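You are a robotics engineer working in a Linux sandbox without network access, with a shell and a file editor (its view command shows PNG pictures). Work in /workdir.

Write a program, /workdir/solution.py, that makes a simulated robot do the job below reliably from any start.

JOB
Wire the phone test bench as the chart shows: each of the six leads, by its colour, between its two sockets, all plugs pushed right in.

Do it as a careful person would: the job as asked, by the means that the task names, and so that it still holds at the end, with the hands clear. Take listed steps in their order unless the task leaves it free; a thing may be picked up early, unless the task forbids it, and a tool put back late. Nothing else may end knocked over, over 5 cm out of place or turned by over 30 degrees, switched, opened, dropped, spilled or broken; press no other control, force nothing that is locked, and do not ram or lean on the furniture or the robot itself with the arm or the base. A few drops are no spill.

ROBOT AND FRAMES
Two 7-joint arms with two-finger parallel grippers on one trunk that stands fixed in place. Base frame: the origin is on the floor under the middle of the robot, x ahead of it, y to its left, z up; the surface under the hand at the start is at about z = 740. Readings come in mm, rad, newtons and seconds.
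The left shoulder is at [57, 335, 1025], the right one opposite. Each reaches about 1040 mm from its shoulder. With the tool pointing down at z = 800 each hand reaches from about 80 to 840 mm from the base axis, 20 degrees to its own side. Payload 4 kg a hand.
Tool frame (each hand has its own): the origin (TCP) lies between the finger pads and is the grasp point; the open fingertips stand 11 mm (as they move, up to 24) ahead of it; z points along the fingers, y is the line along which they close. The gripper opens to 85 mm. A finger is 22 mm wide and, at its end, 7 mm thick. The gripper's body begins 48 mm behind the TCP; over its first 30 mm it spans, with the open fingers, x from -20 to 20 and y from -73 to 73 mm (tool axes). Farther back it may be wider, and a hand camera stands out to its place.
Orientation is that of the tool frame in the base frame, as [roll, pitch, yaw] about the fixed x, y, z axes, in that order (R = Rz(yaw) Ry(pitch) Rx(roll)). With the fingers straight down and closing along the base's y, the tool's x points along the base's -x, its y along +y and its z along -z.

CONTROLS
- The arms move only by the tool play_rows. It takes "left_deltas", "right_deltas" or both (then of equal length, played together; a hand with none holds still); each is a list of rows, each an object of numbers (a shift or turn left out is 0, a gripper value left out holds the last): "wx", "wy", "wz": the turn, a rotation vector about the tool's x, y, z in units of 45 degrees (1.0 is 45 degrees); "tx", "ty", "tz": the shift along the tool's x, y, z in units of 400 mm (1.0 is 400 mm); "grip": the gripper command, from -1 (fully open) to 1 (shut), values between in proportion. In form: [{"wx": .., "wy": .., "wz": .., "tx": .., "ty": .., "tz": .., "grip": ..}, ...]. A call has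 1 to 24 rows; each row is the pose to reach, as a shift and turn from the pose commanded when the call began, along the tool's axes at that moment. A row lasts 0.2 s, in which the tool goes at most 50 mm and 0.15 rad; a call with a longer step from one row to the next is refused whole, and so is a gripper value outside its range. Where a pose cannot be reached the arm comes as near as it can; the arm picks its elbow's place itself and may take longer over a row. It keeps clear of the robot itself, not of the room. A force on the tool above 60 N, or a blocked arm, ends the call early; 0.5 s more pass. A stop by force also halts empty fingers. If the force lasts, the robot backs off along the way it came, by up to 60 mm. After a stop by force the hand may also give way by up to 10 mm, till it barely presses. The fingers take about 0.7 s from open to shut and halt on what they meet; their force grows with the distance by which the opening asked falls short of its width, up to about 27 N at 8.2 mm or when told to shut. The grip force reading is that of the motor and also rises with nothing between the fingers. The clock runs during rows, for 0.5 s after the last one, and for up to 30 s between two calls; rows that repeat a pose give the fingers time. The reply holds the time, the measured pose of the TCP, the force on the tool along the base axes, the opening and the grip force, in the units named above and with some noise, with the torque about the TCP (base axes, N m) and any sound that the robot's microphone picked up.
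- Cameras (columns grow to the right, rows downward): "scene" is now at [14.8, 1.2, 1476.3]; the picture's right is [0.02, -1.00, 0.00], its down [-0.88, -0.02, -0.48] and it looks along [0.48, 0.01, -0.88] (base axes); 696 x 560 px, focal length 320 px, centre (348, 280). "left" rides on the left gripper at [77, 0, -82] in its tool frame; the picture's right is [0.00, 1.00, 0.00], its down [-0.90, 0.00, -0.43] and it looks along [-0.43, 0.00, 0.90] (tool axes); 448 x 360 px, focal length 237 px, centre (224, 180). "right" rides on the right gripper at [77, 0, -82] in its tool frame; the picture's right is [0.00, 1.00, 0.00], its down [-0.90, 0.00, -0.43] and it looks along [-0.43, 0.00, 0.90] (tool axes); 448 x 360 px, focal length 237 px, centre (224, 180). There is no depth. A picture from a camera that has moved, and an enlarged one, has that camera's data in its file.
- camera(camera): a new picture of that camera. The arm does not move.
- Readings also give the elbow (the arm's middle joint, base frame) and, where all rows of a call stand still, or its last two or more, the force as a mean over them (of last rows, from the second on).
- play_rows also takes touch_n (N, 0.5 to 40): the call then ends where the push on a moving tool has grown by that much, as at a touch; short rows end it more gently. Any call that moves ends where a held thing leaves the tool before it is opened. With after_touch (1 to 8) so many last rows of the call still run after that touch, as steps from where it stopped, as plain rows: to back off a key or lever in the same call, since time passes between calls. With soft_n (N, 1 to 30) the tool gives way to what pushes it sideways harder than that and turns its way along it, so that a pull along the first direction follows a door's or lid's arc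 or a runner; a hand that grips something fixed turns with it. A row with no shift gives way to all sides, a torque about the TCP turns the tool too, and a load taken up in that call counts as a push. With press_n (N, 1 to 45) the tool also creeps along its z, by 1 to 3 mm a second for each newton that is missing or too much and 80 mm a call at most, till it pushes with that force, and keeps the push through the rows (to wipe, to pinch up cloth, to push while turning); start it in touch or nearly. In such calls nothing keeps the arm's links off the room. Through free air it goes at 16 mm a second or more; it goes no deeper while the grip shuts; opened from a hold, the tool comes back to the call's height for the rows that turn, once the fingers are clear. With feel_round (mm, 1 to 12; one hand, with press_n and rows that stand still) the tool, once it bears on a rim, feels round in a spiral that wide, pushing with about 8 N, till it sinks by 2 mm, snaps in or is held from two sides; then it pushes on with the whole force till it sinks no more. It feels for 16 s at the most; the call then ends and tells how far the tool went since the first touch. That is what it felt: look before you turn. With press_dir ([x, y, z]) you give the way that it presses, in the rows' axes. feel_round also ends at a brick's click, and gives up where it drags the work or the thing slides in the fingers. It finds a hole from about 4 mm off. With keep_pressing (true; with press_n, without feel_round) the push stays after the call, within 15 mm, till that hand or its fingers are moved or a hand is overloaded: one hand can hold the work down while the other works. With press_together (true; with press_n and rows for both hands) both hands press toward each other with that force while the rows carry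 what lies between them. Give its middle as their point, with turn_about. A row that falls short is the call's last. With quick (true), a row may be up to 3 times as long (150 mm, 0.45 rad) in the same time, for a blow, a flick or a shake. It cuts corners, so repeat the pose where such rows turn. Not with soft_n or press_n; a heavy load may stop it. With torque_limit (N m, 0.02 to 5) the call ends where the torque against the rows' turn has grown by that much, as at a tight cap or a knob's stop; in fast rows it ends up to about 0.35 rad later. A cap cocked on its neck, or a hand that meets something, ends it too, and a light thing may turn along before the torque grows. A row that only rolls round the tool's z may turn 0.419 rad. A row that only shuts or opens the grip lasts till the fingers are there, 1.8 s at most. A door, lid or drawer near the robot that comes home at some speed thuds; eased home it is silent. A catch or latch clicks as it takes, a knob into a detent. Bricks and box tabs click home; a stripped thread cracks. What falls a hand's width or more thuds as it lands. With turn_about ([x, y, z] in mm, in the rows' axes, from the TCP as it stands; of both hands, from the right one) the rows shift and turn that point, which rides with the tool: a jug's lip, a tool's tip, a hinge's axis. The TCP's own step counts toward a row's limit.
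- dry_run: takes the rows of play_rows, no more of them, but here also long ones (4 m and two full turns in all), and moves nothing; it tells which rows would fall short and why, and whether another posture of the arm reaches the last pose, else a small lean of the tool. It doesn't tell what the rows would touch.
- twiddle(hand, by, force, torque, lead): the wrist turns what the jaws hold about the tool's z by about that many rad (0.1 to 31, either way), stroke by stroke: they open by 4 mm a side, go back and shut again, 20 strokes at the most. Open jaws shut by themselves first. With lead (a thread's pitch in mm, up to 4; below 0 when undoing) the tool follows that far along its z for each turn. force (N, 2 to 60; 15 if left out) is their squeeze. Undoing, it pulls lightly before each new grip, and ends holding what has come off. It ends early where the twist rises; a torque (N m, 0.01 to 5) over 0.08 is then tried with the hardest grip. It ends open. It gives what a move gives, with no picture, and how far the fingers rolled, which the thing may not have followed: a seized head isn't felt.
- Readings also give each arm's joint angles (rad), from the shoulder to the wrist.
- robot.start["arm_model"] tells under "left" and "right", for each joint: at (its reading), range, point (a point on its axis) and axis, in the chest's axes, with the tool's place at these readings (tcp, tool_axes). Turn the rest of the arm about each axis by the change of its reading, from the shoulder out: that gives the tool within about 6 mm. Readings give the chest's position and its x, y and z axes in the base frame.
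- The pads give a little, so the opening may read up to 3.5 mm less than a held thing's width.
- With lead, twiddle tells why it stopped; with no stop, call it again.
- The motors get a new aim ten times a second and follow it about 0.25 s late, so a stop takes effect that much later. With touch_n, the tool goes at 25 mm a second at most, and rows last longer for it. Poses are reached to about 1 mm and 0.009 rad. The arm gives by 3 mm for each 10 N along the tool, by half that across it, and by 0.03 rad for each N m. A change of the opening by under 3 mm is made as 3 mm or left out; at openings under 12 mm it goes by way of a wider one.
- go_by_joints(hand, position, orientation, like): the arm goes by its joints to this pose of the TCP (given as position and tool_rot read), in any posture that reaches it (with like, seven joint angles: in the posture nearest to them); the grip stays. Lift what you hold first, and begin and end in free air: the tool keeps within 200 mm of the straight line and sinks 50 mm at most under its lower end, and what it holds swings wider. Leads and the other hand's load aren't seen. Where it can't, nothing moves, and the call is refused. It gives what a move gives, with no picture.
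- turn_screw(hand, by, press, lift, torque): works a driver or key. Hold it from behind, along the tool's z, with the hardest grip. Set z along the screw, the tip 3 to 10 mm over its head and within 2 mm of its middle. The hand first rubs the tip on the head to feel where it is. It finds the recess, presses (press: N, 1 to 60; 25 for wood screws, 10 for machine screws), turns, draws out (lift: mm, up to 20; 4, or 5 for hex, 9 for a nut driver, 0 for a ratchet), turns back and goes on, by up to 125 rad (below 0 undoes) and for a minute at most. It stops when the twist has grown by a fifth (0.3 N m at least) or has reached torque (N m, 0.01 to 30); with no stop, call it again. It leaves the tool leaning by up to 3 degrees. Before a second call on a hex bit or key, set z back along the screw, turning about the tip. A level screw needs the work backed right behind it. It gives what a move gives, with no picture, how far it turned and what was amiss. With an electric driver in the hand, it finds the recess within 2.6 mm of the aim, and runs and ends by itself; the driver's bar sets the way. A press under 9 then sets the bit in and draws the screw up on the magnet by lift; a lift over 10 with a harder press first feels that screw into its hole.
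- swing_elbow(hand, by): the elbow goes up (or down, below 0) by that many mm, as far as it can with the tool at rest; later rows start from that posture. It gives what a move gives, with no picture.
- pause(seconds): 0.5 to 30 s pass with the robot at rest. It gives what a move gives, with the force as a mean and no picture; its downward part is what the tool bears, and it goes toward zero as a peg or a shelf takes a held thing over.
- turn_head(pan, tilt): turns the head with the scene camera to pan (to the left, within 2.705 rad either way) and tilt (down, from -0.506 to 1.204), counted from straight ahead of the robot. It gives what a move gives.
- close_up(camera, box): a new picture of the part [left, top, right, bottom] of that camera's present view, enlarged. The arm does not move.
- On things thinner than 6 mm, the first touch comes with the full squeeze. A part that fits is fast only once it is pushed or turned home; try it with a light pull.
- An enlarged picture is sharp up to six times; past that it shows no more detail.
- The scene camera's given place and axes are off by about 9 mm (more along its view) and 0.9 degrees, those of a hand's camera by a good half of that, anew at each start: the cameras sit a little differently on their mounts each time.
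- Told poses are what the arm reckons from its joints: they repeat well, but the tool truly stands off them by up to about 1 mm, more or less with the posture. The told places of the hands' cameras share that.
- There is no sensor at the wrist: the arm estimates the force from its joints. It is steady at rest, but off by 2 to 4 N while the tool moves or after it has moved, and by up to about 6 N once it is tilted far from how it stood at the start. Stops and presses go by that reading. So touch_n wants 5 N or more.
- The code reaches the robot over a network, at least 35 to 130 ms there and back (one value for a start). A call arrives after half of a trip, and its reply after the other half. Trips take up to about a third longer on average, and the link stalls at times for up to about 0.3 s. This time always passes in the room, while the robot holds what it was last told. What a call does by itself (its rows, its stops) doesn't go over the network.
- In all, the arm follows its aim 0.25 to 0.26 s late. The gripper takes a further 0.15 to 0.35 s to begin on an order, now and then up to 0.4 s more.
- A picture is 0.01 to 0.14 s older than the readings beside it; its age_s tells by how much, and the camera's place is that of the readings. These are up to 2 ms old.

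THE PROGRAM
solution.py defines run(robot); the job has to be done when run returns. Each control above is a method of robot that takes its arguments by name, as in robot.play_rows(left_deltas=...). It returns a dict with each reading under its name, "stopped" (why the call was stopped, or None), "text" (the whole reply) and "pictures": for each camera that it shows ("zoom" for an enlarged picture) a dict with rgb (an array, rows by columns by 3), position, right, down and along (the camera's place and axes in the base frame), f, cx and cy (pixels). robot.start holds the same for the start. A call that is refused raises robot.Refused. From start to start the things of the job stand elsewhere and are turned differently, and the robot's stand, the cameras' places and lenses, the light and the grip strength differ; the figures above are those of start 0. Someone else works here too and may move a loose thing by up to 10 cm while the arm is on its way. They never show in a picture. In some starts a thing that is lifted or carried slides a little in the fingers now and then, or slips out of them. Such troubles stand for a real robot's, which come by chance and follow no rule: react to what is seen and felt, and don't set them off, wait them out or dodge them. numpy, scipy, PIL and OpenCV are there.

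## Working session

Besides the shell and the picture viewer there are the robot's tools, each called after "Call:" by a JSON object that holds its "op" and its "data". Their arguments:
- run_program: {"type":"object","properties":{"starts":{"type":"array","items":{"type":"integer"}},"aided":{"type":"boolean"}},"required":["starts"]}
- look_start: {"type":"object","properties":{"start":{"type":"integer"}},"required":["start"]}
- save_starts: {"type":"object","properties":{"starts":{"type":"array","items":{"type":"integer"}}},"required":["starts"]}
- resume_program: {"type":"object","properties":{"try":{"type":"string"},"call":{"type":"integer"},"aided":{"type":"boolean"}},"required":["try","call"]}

Start 0 reads:
clock: 0.0
left_position: [540.0, 265.5, 1018.6]
left_tool_rot: [-3.14, 0.002, -3.14]
left_wrist_force: [0.0, 0.0, 0.0]
left_wrist_torque: [0.0, 0.0, 0.0]
left_finger_gap: 85.1
left_finger_force: 0.3
left_joint angles: [-0.492, 0.737, -1.243, 1.353, 0.691, 1.517, 2.45]
left_elbow: [301.1, 470.0, 1340.1]
right_position: [448.9, -100.3, 1037.7]
right_tool_rot: [3.141, 0.0, -3.14]
right_wrist_force: [0.0, 0.0, 0.0]
right_wrist_torque: [0.0, 0.0, 0.0]
right_finger_gap: 85.1
right_finger_force: 0.1
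right_joint angles: [0.18, 0.403, -0.527, 1.436, 0.204, 1.356, 2.428]
right_elbow: [220.8, -306.8, 1412.8]
chest position: [-0.1, -0.2, 1024.6]
chest axes: [[1.0, 0.0004, 0.0], [-0.0004, 1.0, 0.0], [0.0, 0.0, 1.0]]
head pan, tilt: [0.017, 1.075]
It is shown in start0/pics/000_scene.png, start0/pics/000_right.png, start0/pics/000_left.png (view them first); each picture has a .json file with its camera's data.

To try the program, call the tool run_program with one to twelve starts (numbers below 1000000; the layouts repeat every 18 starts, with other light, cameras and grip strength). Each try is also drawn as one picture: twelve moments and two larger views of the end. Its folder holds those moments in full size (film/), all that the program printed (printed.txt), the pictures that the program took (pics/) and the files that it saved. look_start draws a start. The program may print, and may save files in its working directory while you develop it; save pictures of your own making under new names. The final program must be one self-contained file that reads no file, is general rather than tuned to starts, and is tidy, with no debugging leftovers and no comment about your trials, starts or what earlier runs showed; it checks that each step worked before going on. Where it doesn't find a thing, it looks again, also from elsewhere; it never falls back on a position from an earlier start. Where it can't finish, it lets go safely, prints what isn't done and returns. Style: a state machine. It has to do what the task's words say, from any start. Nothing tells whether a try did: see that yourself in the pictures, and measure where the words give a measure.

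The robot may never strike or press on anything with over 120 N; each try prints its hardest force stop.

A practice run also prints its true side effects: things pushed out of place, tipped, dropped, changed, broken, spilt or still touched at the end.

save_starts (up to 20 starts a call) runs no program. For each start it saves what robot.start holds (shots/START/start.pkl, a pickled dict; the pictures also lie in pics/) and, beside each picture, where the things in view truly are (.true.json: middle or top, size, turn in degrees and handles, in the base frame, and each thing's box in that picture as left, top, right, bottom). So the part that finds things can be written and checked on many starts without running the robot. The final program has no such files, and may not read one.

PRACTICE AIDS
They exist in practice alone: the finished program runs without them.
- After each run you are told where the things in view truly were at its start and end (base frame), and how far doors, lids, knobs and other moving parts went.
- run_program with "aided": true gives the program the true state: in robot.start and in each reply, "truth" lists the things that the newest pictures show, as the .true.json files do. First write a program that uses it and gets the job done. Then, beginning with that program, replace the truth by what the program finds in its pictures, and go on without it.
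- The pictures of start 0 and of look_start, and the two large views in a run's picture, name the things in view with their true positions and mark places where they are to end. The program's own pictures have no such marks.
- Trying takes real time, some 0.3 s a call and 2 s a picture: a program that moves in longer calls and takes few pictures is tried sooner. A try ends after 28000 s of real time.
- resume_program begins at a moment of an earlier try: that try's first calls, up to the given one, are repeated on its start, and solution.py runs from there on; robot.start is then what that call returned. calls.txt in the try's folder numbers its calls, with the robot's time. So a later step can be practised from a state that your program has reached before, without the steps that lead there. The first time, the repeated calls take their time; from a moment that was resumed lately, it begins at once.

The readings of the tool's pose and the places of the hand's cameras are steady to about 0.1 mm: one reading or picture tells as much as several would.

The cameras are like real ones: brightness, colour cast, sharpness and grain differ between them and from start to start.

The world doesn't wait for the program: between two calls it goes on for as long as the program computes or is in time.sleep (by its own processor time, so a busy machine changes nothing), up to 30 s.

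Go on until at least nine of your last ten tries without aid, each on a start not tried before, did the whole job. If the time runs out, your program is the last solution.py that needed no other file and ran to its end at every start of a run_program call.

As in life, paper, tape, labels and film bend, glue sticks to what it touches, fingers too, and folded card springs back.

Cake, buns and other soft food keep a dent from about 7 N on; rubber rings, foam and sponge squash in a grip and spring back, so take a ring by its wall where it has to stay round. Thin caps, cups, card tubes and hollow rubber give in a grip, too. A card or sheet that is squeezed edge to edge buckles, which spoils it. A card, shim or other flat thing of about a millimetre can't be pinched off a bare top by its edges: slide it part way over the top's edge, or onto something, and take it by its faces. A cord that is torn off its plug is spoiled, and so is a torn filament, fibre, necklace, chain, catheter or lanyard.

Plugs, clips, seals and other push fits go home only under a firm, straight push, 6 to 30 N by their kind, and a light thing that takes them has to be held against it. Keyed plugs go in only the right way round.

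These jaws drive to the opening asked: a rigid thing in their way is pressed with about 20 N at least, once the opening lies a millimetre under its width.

```bash
cd /workdir; ls -laR . | head -50; cat start0/pics/*.json; nproc; free -g; python3 -V; pip list 2>/dev/null
```

```text
.:
total 16
drwxr-xr-x  4 agent agent 4096 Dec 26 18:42 .
drwxr-xr-x 22 root  root  4096 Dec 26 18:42 ..
drwxr-xr-x  2 agent agent 4096 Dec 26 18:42 pics
drwxr-xr-x  3 agent agent 4096 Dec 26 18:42 start0

./pics:
total 8
drwxr-xr-x 2 agent agent 4096 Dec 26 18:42 .
drwxr-xr-x 4 agent agent 4096 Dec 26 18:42 ..

./start0:
total 12
drwxr-xr-x 3 agent agent 4096 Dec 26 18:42 .
drwxr-xr-x 4 agent agent 4096 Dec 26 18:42 ..
drwxr-xr-x 2 agent agent 4096 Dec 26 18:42 pics

./start0/pics:
total 1076
drwxr-xr-x 2 agent agent   4096 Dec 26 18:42 .
drwxr-xr-x 3 agent agent   4096 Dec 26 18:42 ..
-rw-r--r-- 1 agent agent    192 Jan  1  1970 000_left.json
-rw-r--r-- 1 agent agent 222011 Jan  1  1970 000_left.png
-rw-r--r-- 1 agent agent    194 Jan  1  1970 000_right.json
-rw-r--r-- 1 agent agent 247905 Jan  1  1970 000_right.png
-rw-r--r-- 1 agent agent    193 Jan  1  1970 000_scene.json
-rw-r--r-- 1 agent agent 605062 Jan  1  1970 000_scene.png
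{"position": [462.9, 266.1, 1099.4], "right": [-0.0014, 1.0, -0.0004], "down": [0.9019, 0.0014, 0.432], "along": [0.432, 0.0001, -0.9019], "f": 237.2, "cx": 224.0, "cy": 180.0, "age_s": 0.106}{"position": [372.4, -102.0, 1118.7], "right": [-0.0008, 1.0, 0.0005], "down": [0.9025, 0.0006, 0.4306], "along": [0.4306, 0.0008, -0.9025], "f": 237.2, "cx": 224.0, "cy": 180.0, "age_s": 0.114}{"position": [14.8, 1.2, 1476.3], "right": [0.0174, -0.9998, 0.0], "down": [-0.8797, -0.0153, -0.4754], "along": [0.4753, 0.0083, -0.8798], "f": 319.5, "cx": 348.0, "cy": 280.0, "age_s": 0.131}2
               total        used        free      shared  buff/cache   available
Mem:               3           0           3           0           0           3
Swap:              0           0           0
Python 3.13.15
```

View /workdir/start0/pics/000_scene.png

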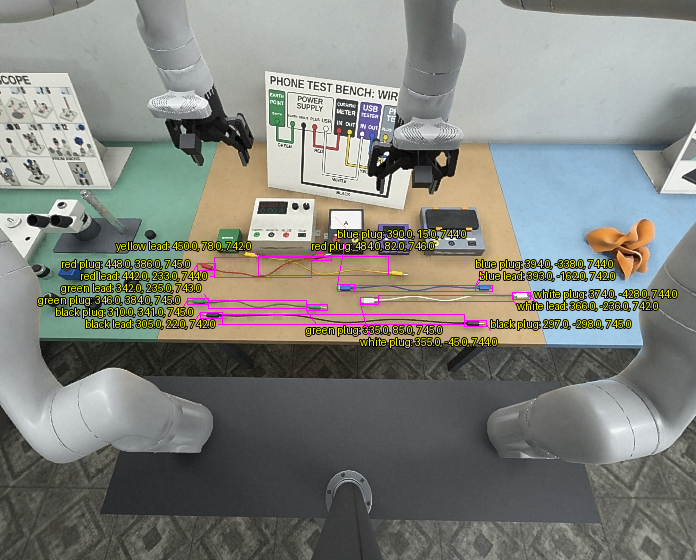

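View /workdir/start0/pics/000_right.png

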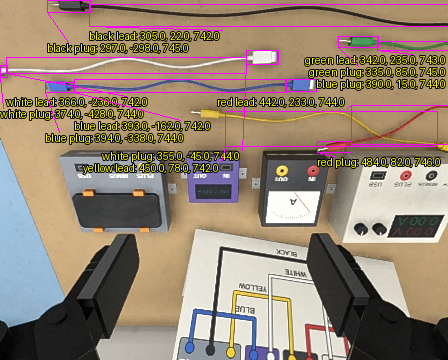

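View /workdir/start0/pics/000_left.png

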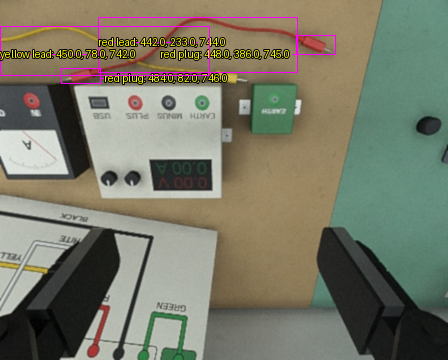

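Call:
{"op": "save_starts", "data": {"starts": [0,1,2,3,4,5,6,7,8,9,10,11,12,13,14,15,16,17]}}

```text
shots/0: start.pkl, pics/000_scene.true.json, pics/000_right.true.json, pics/000_left.true.json
shots/1: start.pkl, pics/000_scene.true.json, pics/000_right.true.json, pics/000_left.true.json
shots/2: start.pkl, pics/000_scene.true.json, pics/000_right.true.json, pics/000_left.true.json
shots/3: start.pkl, pics/000_scene.true.json, pics/000_right.true.json, pics/000_left.true.json
shots/4: start.pkl, pics/000_scene.true.json, pics/000_right.true.json, pics/000_left.true.json
shots/5: start.pkl, pics/000_scene.true.json, pics/000_right.true.json, pics/000_left.true.json
shots/6: start.pkl, pics/000_scene.true.json, pics/000_right.true.json, pics/000_left.true.json
shots/7: start.pkl, pics/000_scene.true.json, pics/000_right.true.json, pics/000_left.true.json
shots/8: start.pkl, pics/000_scene.true.json, pics/000_right.true.json, pics/000_left.true.json
shots/9: start.pkl, pics/000_scene.true.json, pics/000_right.true.json, pics/000_left.true.json
shots/10: start.pkl, pics/000_scene.true.json, pics/000_right.true.json, pics/000_left.true.json
shots/11: start.pkl, pics/000_scene.true.json, pics/000_right.true.json, pics/000_left.true.json
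shots/12: start.pkl, pics/000_scene.true.json, pics/000_right.true.json, pics/000_left.true.json
shots/13: start.pkl, pics/000_scene.true.json, pics/000_right.true.json, pics/000_left.true.json
shots/14: start.pkl, pics/000_scene.true.json, pics/000_right.true.json, pics/000_left.true.json
shots/15: start.pkl, pics/000_scene.true.json, pics/000_right.true.json, pics/000_left.true.json
shots/16: start.pkl, pics/000_scene.true.json, pics/000_right.true.json, pics/000_left.true.json
shots/17: start.pkl, pics/000_scene.true.json, pics/000_right.true.json, pics/000_left.true.json
```

```bash
cd /workdir; ls -R shots | head -40; python3 -c "
import numpy, scipy, cv2, PIL; print(numpy.__version__, scipy.__version__, cv2.__version__, PIL.__version__)"; cat shots/0/pics/*scene.true.json
```

```text
shots:
0
1
10
11
12
13
14
15
16
17
2
3
4
5
6
7
8
9

shots/0:
pics
start.pkl

shots/0/pics:
000_left.json
000_left.png
000_left.true.json
000_right.json
000_right.png
000_right.true.json
000_scene.json
000_scene.png
000_scene.true.json

shots/1:
pics
start.pkl

shots/1/pics:
2.3.5 1.16.1 4.12.0 12.3.0
{"time_s": 0.0, "things": [{"name": "black lead", "centre": [305.0, 22.0, 742.0], "corners": [[309.0, 316.0, 745.0], [297.0, -273.0, 745.0], [297.0, -273.0, 745.0], [309.0, 316.0, 745.0]], "top_z": 745.0, "box": [222, 314, 464, 324]}, {"name": "black plug", "centre": [310.0, 341.0, 745.0], "size": [11.0, 11.0, 53.0], "yaw": -1.0, "tilt": 90, "foot_top_z": [740.0, 751.0], "box": [200, 312, 222, 318]}, {"name": "black plug", "centre": [297.0, -298.0, 745.0], "size": [11.0, 11.0, 53.0], "yaw": 179.0, "tilt": 90, "foot_top_z": [740.0, 751.0], "box": [464, 320, 486, 326]}, {"name": "green lead", "centre": [342.0, 235.0, 743.0], "corners": [[336.0, 110.0, 745.0], [336.0, 110.0, 745.0], [345.0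, 359.0, 745.0], [345.0, 359.0, 745.0]], "top_z": 745.0, "box": [208, 300, 306, 308]}, {"name": "green plug", "centre": [346.0, 384.0, 745.0], "size": [11.0, 11.0, 53.0], "yaw": -2.0, "tilt": 90, "foot_top_z": [740.0, 751.0], "box": [187, 298, 208, 304]}, {"name": "green plug", "centre": [335.0, 85.0, 745.0], "size": [11.0, 11.0, 53.0], "yaw": 178.0, "tilt": 90, "foot_top_z": [740.0, 751.0], "box": [306, 304, 327, 310]}, {"name": "white lead", "centre": [366.0, -236.0, 742.0], "corners": [[356.0, -65.0, 744.0], [373.0, -408.0, 744.0], [373.0, -408.0, 744.0], [356.0, -65.0, 744.0]], "top_z": 744.0, "box": [378, 295, 513, 301]}, {"name": "white plug", "centre": [355.0, -45.0, 744.0], "size": [16.0, 9.0, 44.0], "yaw": 3.0, "tilt": 90, "foot_top_z": [740.0, 749.0], "box": [360, 297, 378, 304]}, {"name": "white plug", "centre": [374.0, -428.0, 744.0], "size": [16.0, 9.0, 44.0], "yaw": -177.0, "tilt": 90, "foot_top_z": [740.0, 749.0], "box": [512, 292, 530, 299]}, {"name": "red lead", "centre": [442.0, 233.0, 744.0], "corners": [[440.0, 363.0, 745.0], [478.0, 106.0, 746.0], [478.0, 106.0, 746.0], [440.0, 363.0, 745.0]], "top_z": 746.0, "box": [214, 257, 311, 277]}, {"name": "red plug", "centre": [448.0, 386.0, 745.0], "size": [11.0, 11.0, 53.0], "yaw": -19.0, "tilt": 90, "foot_top_z": [740.0, 751.0], "box": [197, 263, 215, 270]}, {"name": "red plug", "centre": [484.0, 82.0, 746.0], "size": [11.0, 11.0, 53.0], "yaw": -166.0, "tilt": 89, "foot_top_z": [740.0, 751.0], "box": [311, 253, 331, 260]}, {"name": "blue lead", "centre": [393.0, -162.0, 742.0], "corners": [[390.0, -5.0, 744.0], [394.0, -319.0, 744.0], [394.0, -319.0, 744.0], [390.0, -5.0, 744.0]], "top_z": 744.0, "box": [354, 285, 475, 291]}, {"name": "blue plug", "centre": [390.0, 15.0, 744.0], "size": [16.0, 9.0, 44.0],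 "yaw": 1.0, "tilt": 90, "foot_top_z": [740.0, 749.0], "box": [337, 284, 354, 291]}, {"name": "blue plug", "centre": [394.0, -338.0, 744.0], "size": [13.0, 9.0, 42.0], "yaw": -179.0, "tilt": 90, "foot_top_z": [740.0, 749.0], "box": [475, 285, 492, 291]}, {"name": "yellow lead", "centre": [450.0, 78.0, 742.0], "corners": [[434.0, -98.0, 745.0], [434.0, -98.0, 745.0], [482.0, 252.0, 745.0], [482.0, 252.0, 745.0]], "top_z": 745.0, "box": [258, 256, 388, 275]}]}
```

```bash
cd /workdir; python3 -c "
import pickle, json, numpy as np
s=pickle.load(open('shots/0/start.pkl','rb'))
for k,v in s.items():
    if k=='pictures':
        for c,p in v.items(): print(c,{a:(b if a!='rgb' else b.shape) for a,b in p.items()})
    else: print(k,v)
from PIL import Image
ims=[Image.open(f'shots/{i}/pics/000_scene.png') for i in range(18)]
for j in range(3):
    M=Image.new('RGB',(696*3,560*2))
    for i in range(6): M.paste(ims[j*6+i],((i%3)*696,(i//3)*560))
    M.save(f'/tmp/m{j}.png')
"; cat shots/0/pics/*right.true.json; echo; cat shots/0/pics/*left.true.json
```

```text
stopped None
text clock: 0.0
left_position: [540.0, 265.5, 1018.6]
left_tool_rot: [-3.14, 0.002, -3.14]
left_wrist_force: [0.0, 0.0, 0.0]
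left_wrist_torque: [0.0, 0.0, 0.0]
left_finger_gap: 85.1
left_finger_force: 0.3
left_joint angles: [-0.492, 0.737, -1.243, 1.353, 0.691, 1.517, 2.45]
left_elbow: [301.1, 470.0, 1340.1]
right_position: [448.9, -100.3, 1037.7]
right_tool_rot: [3.141, 0.0, -3.14]
right_wrist_force: [0.0, 0.0, 0.0]
right_wrist_torque: [0.0, 0.0, 0.0]
right_finger_gap: 85.1
right_finger_force: 0.1
right_joint angles: [0.18, 0.403, -0.527, 1.436, 0.204, 1.356, 2.428]
right_elbow: [220.8, -306.8, 1412.8]
chest position: [-0.1, -0.2, 1024.6]
chest axes: [[1.0, 0.0004, 0.0], [-0.0004, 1.0, 0.0], [0.0, 0.0, 1.0]]
head pan, tilt: [0.017, 1.075]
clock 0.0
left_position [540.0, 265.5, 1018.6]
left_tool_rot [-3.14, 0.002, -3.14]
left_wrist_force [0.0, 0.0, 0.0]
left_wrist_torque [0.0, 0.0, 0.0]
left_finger_gap 85.1
left_finger_force 0.3
left_joint angles [-0.492, 0.737, -1.243, 1.353, 0.691, 1.517, 2.45]
left_elbow [301.1, 470.0, 1340.1]
right_position [448.9, -100.3, 1037.7]
right_tool_rot [3.141, 0.0, -3.14]
right_wrist_force [0.0, 0.0, 0.0]
right_wrist_torque [0.0, 0.0, 0.0]
right_finger_gap 85.1
right_finger_force 0.1
right_joint angles [0.18, 0.403, -0.527, 1.436, 0.204, 1.356, 2.428]
right_elbow [220.8, -306.8, 1412.8]
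chest position [-0.1, -0.2, 1024.6]
chest axes [[1.0, 0.0004, 0.0], [-0.0004, 1.0, 0.0], [0.0, 0.0, 1.0]]
head pan, tilt [0.017, 1.075]
scene {'position': array([1.4800e+01, 1.2000e+00, 1.4763e+03]), 'right': array([ 0.0174, -0.9998,  0.    ]), 'down': array([-0.8797, -0.0153, -0.4754]), 'along': array([ 0.4753,  0.0083, -0.8798]), 'f': 319.5, 'cx': 348.0, 'cy': 280.0, 'age_s': 0.131, 'rgb': (560, 696, 3)}
right {'position': array([ 372.4, -102. , 1118.7]), 'right': array([-8.e-04,  1.e+00,  5.e-04]), 'down': array([9.025e-01, 6.000e-04, 4.306e-01]), 'along': array([ 4.306e-01,  8.000e-04, -9.025e-01]), 'f': 237.2, 'cx': 224.0, 'cy': 180.0, 'age_s': 0.114, 'rgb': (360, 448, 3)}
left {'position': array([ 462.9,  266.1, 1099.4]), 'right': array([-1.4e-03,  1.0e+00, -4.0e-04]), 'down': array([0.9019, 0.0014, 0.432 ]), 'along': array([ 4.320e-01,  1.000e-04, -9.019e-01]), 'f': 237.2, 'cx': 224.0, 'cy': 180.0, 'age_s': 0.106, 'rgb': (360, 448, 3)}
arm_model {'left': {'at': [-0.49148, 0.73688, -1.2425, 1.3535, 0.6908, 1.51704, 2.44957], 'range': [[-3.05433, 3.05433], [-2.19911, 2.19911], [-3.05433, 3.05433], [0.03491, 2.53073], [-3.05433, 3.05433], [-2.04204, 2.04204], [-3.05433, 3.05433]], 'point': [[60.0, 330.0, -128.4], [57.5, 334.7, 0.0], [179.1, 407.1, 155.8], [300.8, 469.8, 315.7], [458.2, 333.3, 308.9], [539.6, 265.7, 303.4], [539.7, 265.4, 136.0]], 'axis': [[0.0, 0.0, -1.0], [-0.4719, 0.8817, 0.0], [0.5924, 0.3171, 0.7406], [0.4659, 0.6151, -0.6361], [0.7695, -0.6365, -0.0519], [0.6374, 0.7705, 0.0003], [0.0016, -0.001, -1.0]], 'slides': [False, False, False, False, False, False, False], 'tcp': [540.0, 265.2, -6.1], 'tool_axes': [[-1.0, -0.0009, -0.0016], [-0.0009, 1.0, -0.001], [0.0016, -0.001, -1.0]]}, 'right': {'at': [0.17977, 0.40352, -0.52691, 1.43623, 0.20351, 1.35595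, 2.42705], 'range': [[-3.05433, 3.05433], [-2.19911, 2.19911], [-3.05433, 3.05433], [0.03491, 2.53073], [-3.05433, 3.05433], [-2.04204, 2.04204], [-3.05433, 3.05433]], 'point': [[60.0, -330.0, -128.4], [61.0, -335.3, 0.0], [143.4, -326.8, 193.5], [220.8, -307.1, 388.2], [370.7, -168.7, 345.1], [448.7, -100.7, 322.5], [448.6, -100.6, 155.1]], 'axis': [[0.0, 0.0, 1.0], [-0.1788, 0.9839, 0.0], [-0.3863, -0.0702, -0.9197], [-0.6096, 0.7677, 0.1975], [-0.7378, -0.6406, 0.213], [-0.6556, 0.7551, 0.0], [-0.0001, -0.0001, 1.0]], 'slides': [False, False, False, False, False, False, False], 'tcp': [448.6, -100.6, 13.0], 'tool_axes': [[-1.0, -0.0006, -0.0001], [-0.0006, 1.0, 0.0001], [0.0001, 0.0001, -1.0]]}}
{"time_s": 0.0, "things": [{"name": "black lead", "centre": [305.0, 22.0, 742.0], "corners": [[309.0, 316.0, 745.0], [297.0, -273.0, 745.0], [297.0, -273.0, 745.0], [309.0, 316.0, 745.0]], "top_z": 745.0, "box": [89, 4, 448, 26]}, {"name": "black plug", "centre": [310.0, 341.0, 745.0], "size": [11.0, 11.0, 53.0], "yaw": -1.0, "tilt": 90, "foot_top_z": [740.0, 751.0]}, {"name": "black plug", "centre": [297.0, -298.0, 745.0], "size": [11.0, 11.0, 53.0], "yaw": 179.0, "tilt": 90, "foot_top_z": [740.0, 751.0], "box": [47, 0, 90, 12]}, {"name": "green lead", "centre": [342.0, 235.0, 743.0], "corners": [[336.0, 110.0, 745.0], [336.0, 110.0, 745.0], [345.0, 359.0, 745.0], [345.0, 359.0, 745.0]], "top_z": 745.0, "box": [377, 41, 448, 50]}, {"name": "green plug", "centre": [346.0, 384.0, 745.0], "size": [11.0, 11.0, 53.0], "yaw": -2.0, "tilt": 90, "foot_top_z": [740.0, 751.0]}, {"name": "green plug", "centre": [335.0, 85.0, 745.0], "size": [11.0, 11.0, 53.0], "yaw": 178.0, "tilt": 90, "foot_top_z": [740.0, 751.0], "box": [338, 36, 378, 47]}, {"name": "white lead", "centre": [366.0, -236.0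, 742.0], "corners": [[356.0, -65.0, 744.0], [373.0, -408.0, 744.0], [373.0, -408.0, 744.0], [356.0, -65.0, 744.0]], "top_z": 744.0, "box": [6, 57, 246, 73]}, {"name": "white plug", "centre": [355.0, -45.0, 744.0], "size": [16.0, 9.0, 44.0], "yaw": 3.0, "tilt": 90, "foot_top_z": [740.0, 749.0], "box": [246, 50, 278, 64]}, {"name": "white plug", "centre": [374.0, -428.0, 744.0], "size": [16.0, 9.0, 44.0], "yaw": -177.0, "tilt": 90, "foot_top_z": [740.0, 749.0], "box": [0, 65, 7, 77]}, {"name": "red lead", "centre": [442.0, 233.0, 744.0], "corners": [[440.0, 363.0, 745.0], [478.0, 106.0, 746.0], [478.0, 106.0, 746.0], [440.0, 363.0, 745.0]], "top_z": 746.0, "box": [351, 105, 448, 144]}, {"name": "red plug", "centre": [448.0, 386.0, 745.0], "size": [11.0, 11.0, 53.0], "yaw": -19.0, "tilt": 90, "foot_top_z": [740.0, 751.0]}, {"name": "red plug", "centre": [484.0, 82.0, 746.0], "size": [11.0, 11.0, 53.0], "yaw": -166.0, "tilt": 89, "foot_top_z": [740.0, 751.0], "box": [317, 141, 351, 152]}, {"name": "blue lead", "centre": [393.0, -162.0, 742.0], "corners": [[390.0, -5.0, 744.0], [394.0, -319.0, 744.0], [394.0, -319.0, 744.0], [390.0, -5.0, 744.0]], "top_z": 744.0, "box": [74, 79, 286, 92]}, {"name": "blue plug", "centre": [390.0, 15.0, 744.0], "size": [16.0, 9.0, 44.0], "yaw": 1.0, "tilt": 90, "foot_top_z": [740.0, 749.0], "box": [285, 79, 316, 91]}, {"name": "blue plug", "centre": [394.0, -338.0, 744.0], "size": [13.0, 9.0, 42.0], "yaw": -179.0, "tilt": 90, "foot_top_z": [740.0, 749.0], "box": [45, 82, 74, 92]}, {"name": "yellow lead", "centre": [450.0, 78.0, 742.0], "corners": [[434.0, -98.0, 745.0], [434.0, -98.0, 745.0], [482.0, 252.0, 745.0], [482.0, 252.0, 745.0]], "top_z": 745.0, "box": [225, 111, 437, 146]}]}
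{"time_s": 0.0, "things": [{"name": "black lead", "centre": [305.0, 22.0, 742.0], "corners": [[309.0, 316.0, 745.0], [297.0, -273.0, 745.0], [297.0, -273.0, 745.0], [309.0, 316.0, 745.0]], "top_z": 745.0}, {"name": "black plug", "centre": [310.0, 341.0, 745.0], "size": [11.0, 11.0, 53.0], "yaw": -1.0, "tilt": 90, "foot_top_z": [740.0, 751.0]}, {"name": "black plug", "centre": [297.0, -298.0, 745.0], "size": [11.0, 11.0, 53.0], "yaw": 179.0, "tilt": 90, "foot_top_z": [740.0, 751.0]}, {"name": "green lead", "centre": [342.0, 235.0, 743.0], "corners": [[336.0, 110.0, 745.0], [336.0, 110.0, 745.0], [345.0, 359.0, 745.0], [345.0, 359.0, 745.0]], "top_z": 745.0}, {"name": "green plug", "centre": [346.0, 384.0, 745.0], "size": [11.0, 11.0, 53.0], "yaw": -2.0, "tilt": 90, "foot_top_z": [740.0, 751.0]}, {"name": "green plug", "centre": [335.0, 85.0, 745.0], "size": [11.0, 11.0, 53.0], "yaw": 178.0, "tilt": 90, "foot_top_z": [740.0, 751.0]}, {"name": "white lead", "centre": [366.0, -236.0, 742.0], "corners": [[356.0, -65.0, 744.0], [373.0, -408.0, 744.0], [373.0, -408.0, 744.0], [356.0, -65.0, 744.0]], "top_z": 744.0}, {"name": "white plug", "centre": [355.0, -45.0, 744.0], "size": [16.0, 9.0, 44.0], "yaw": 3.0, "tilt": 90, "foot_top_z": [740.0, 749.0]}, {"name": "white plug", "centre": [374.0, -428.0, 744.0], "size": [16.0, 9.0, 44.0], "yaw": -177.0, "tilt": 90, "foot_top_z": [740.0, 749.0]}, {"name": "red lead", "centre": [442.0, 233.0, 744.0], "corners": [[440.0, 363.0, 745.0], [478.0, 106.0, 746.0], [478.0, 106.0, 746.0], [440.0, 363.0, 745.0]], "top_z": 746.0, "box": [98, 17, 297, 72]}, {"name": "red plug", "centre": [448.0, 386.0, 745.0], "size": [11.0, 11.0, 53.0], "yaw": -19.0, "tilt": 90, "foot_top_z": [740.0, 751.0], "box": [296, 35, 335, 54]}, {"name": "red plug", "centre":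 [484.0, 82.0, 746.0], "size": [11.0, 11.0, 53.0], "yaw": -166.0, "tilt": 89, "foot_top_z": [740.0, 751.0], "box": [61, 68, 100, 83]}, {"name": "blue lead", "centre": [393.0, -162.0, 742.0], "corners": [[390.0, -5.0, 744.0], [394.0, -319.0, 744.0], [394.0, -319.0, 744.0], [390.0, -5.0, 744.0]], "top_z": 744.0}, {"name": "blue plug", "centre": [390.0, 15.0, 744.0], "size": [16.0, 9.0, 44.0], "yaw": 1.0, "tilt": 90, "foot_top_z": [740.0, 749.0]}, {"name": "blue plug", "centre": [394.0, -338.0, 744.0], "size": [13.0, 9.0, 42.0], "yaw": -179.0, "tilt": 90, "foot_top_z": [740.0, 749.0]}, {"name": "yellow lead", "centre": [450.0, 78.0, 742.0], "corners": [[434.0, -98.0, 745.0], [434.0, -98.0, 745.0], [482.0, 252.0, 745.0], [482.0, 252.0, 745.0]], "top_z": 745.0, "box": [0, 26, 209, 75]}]}
```

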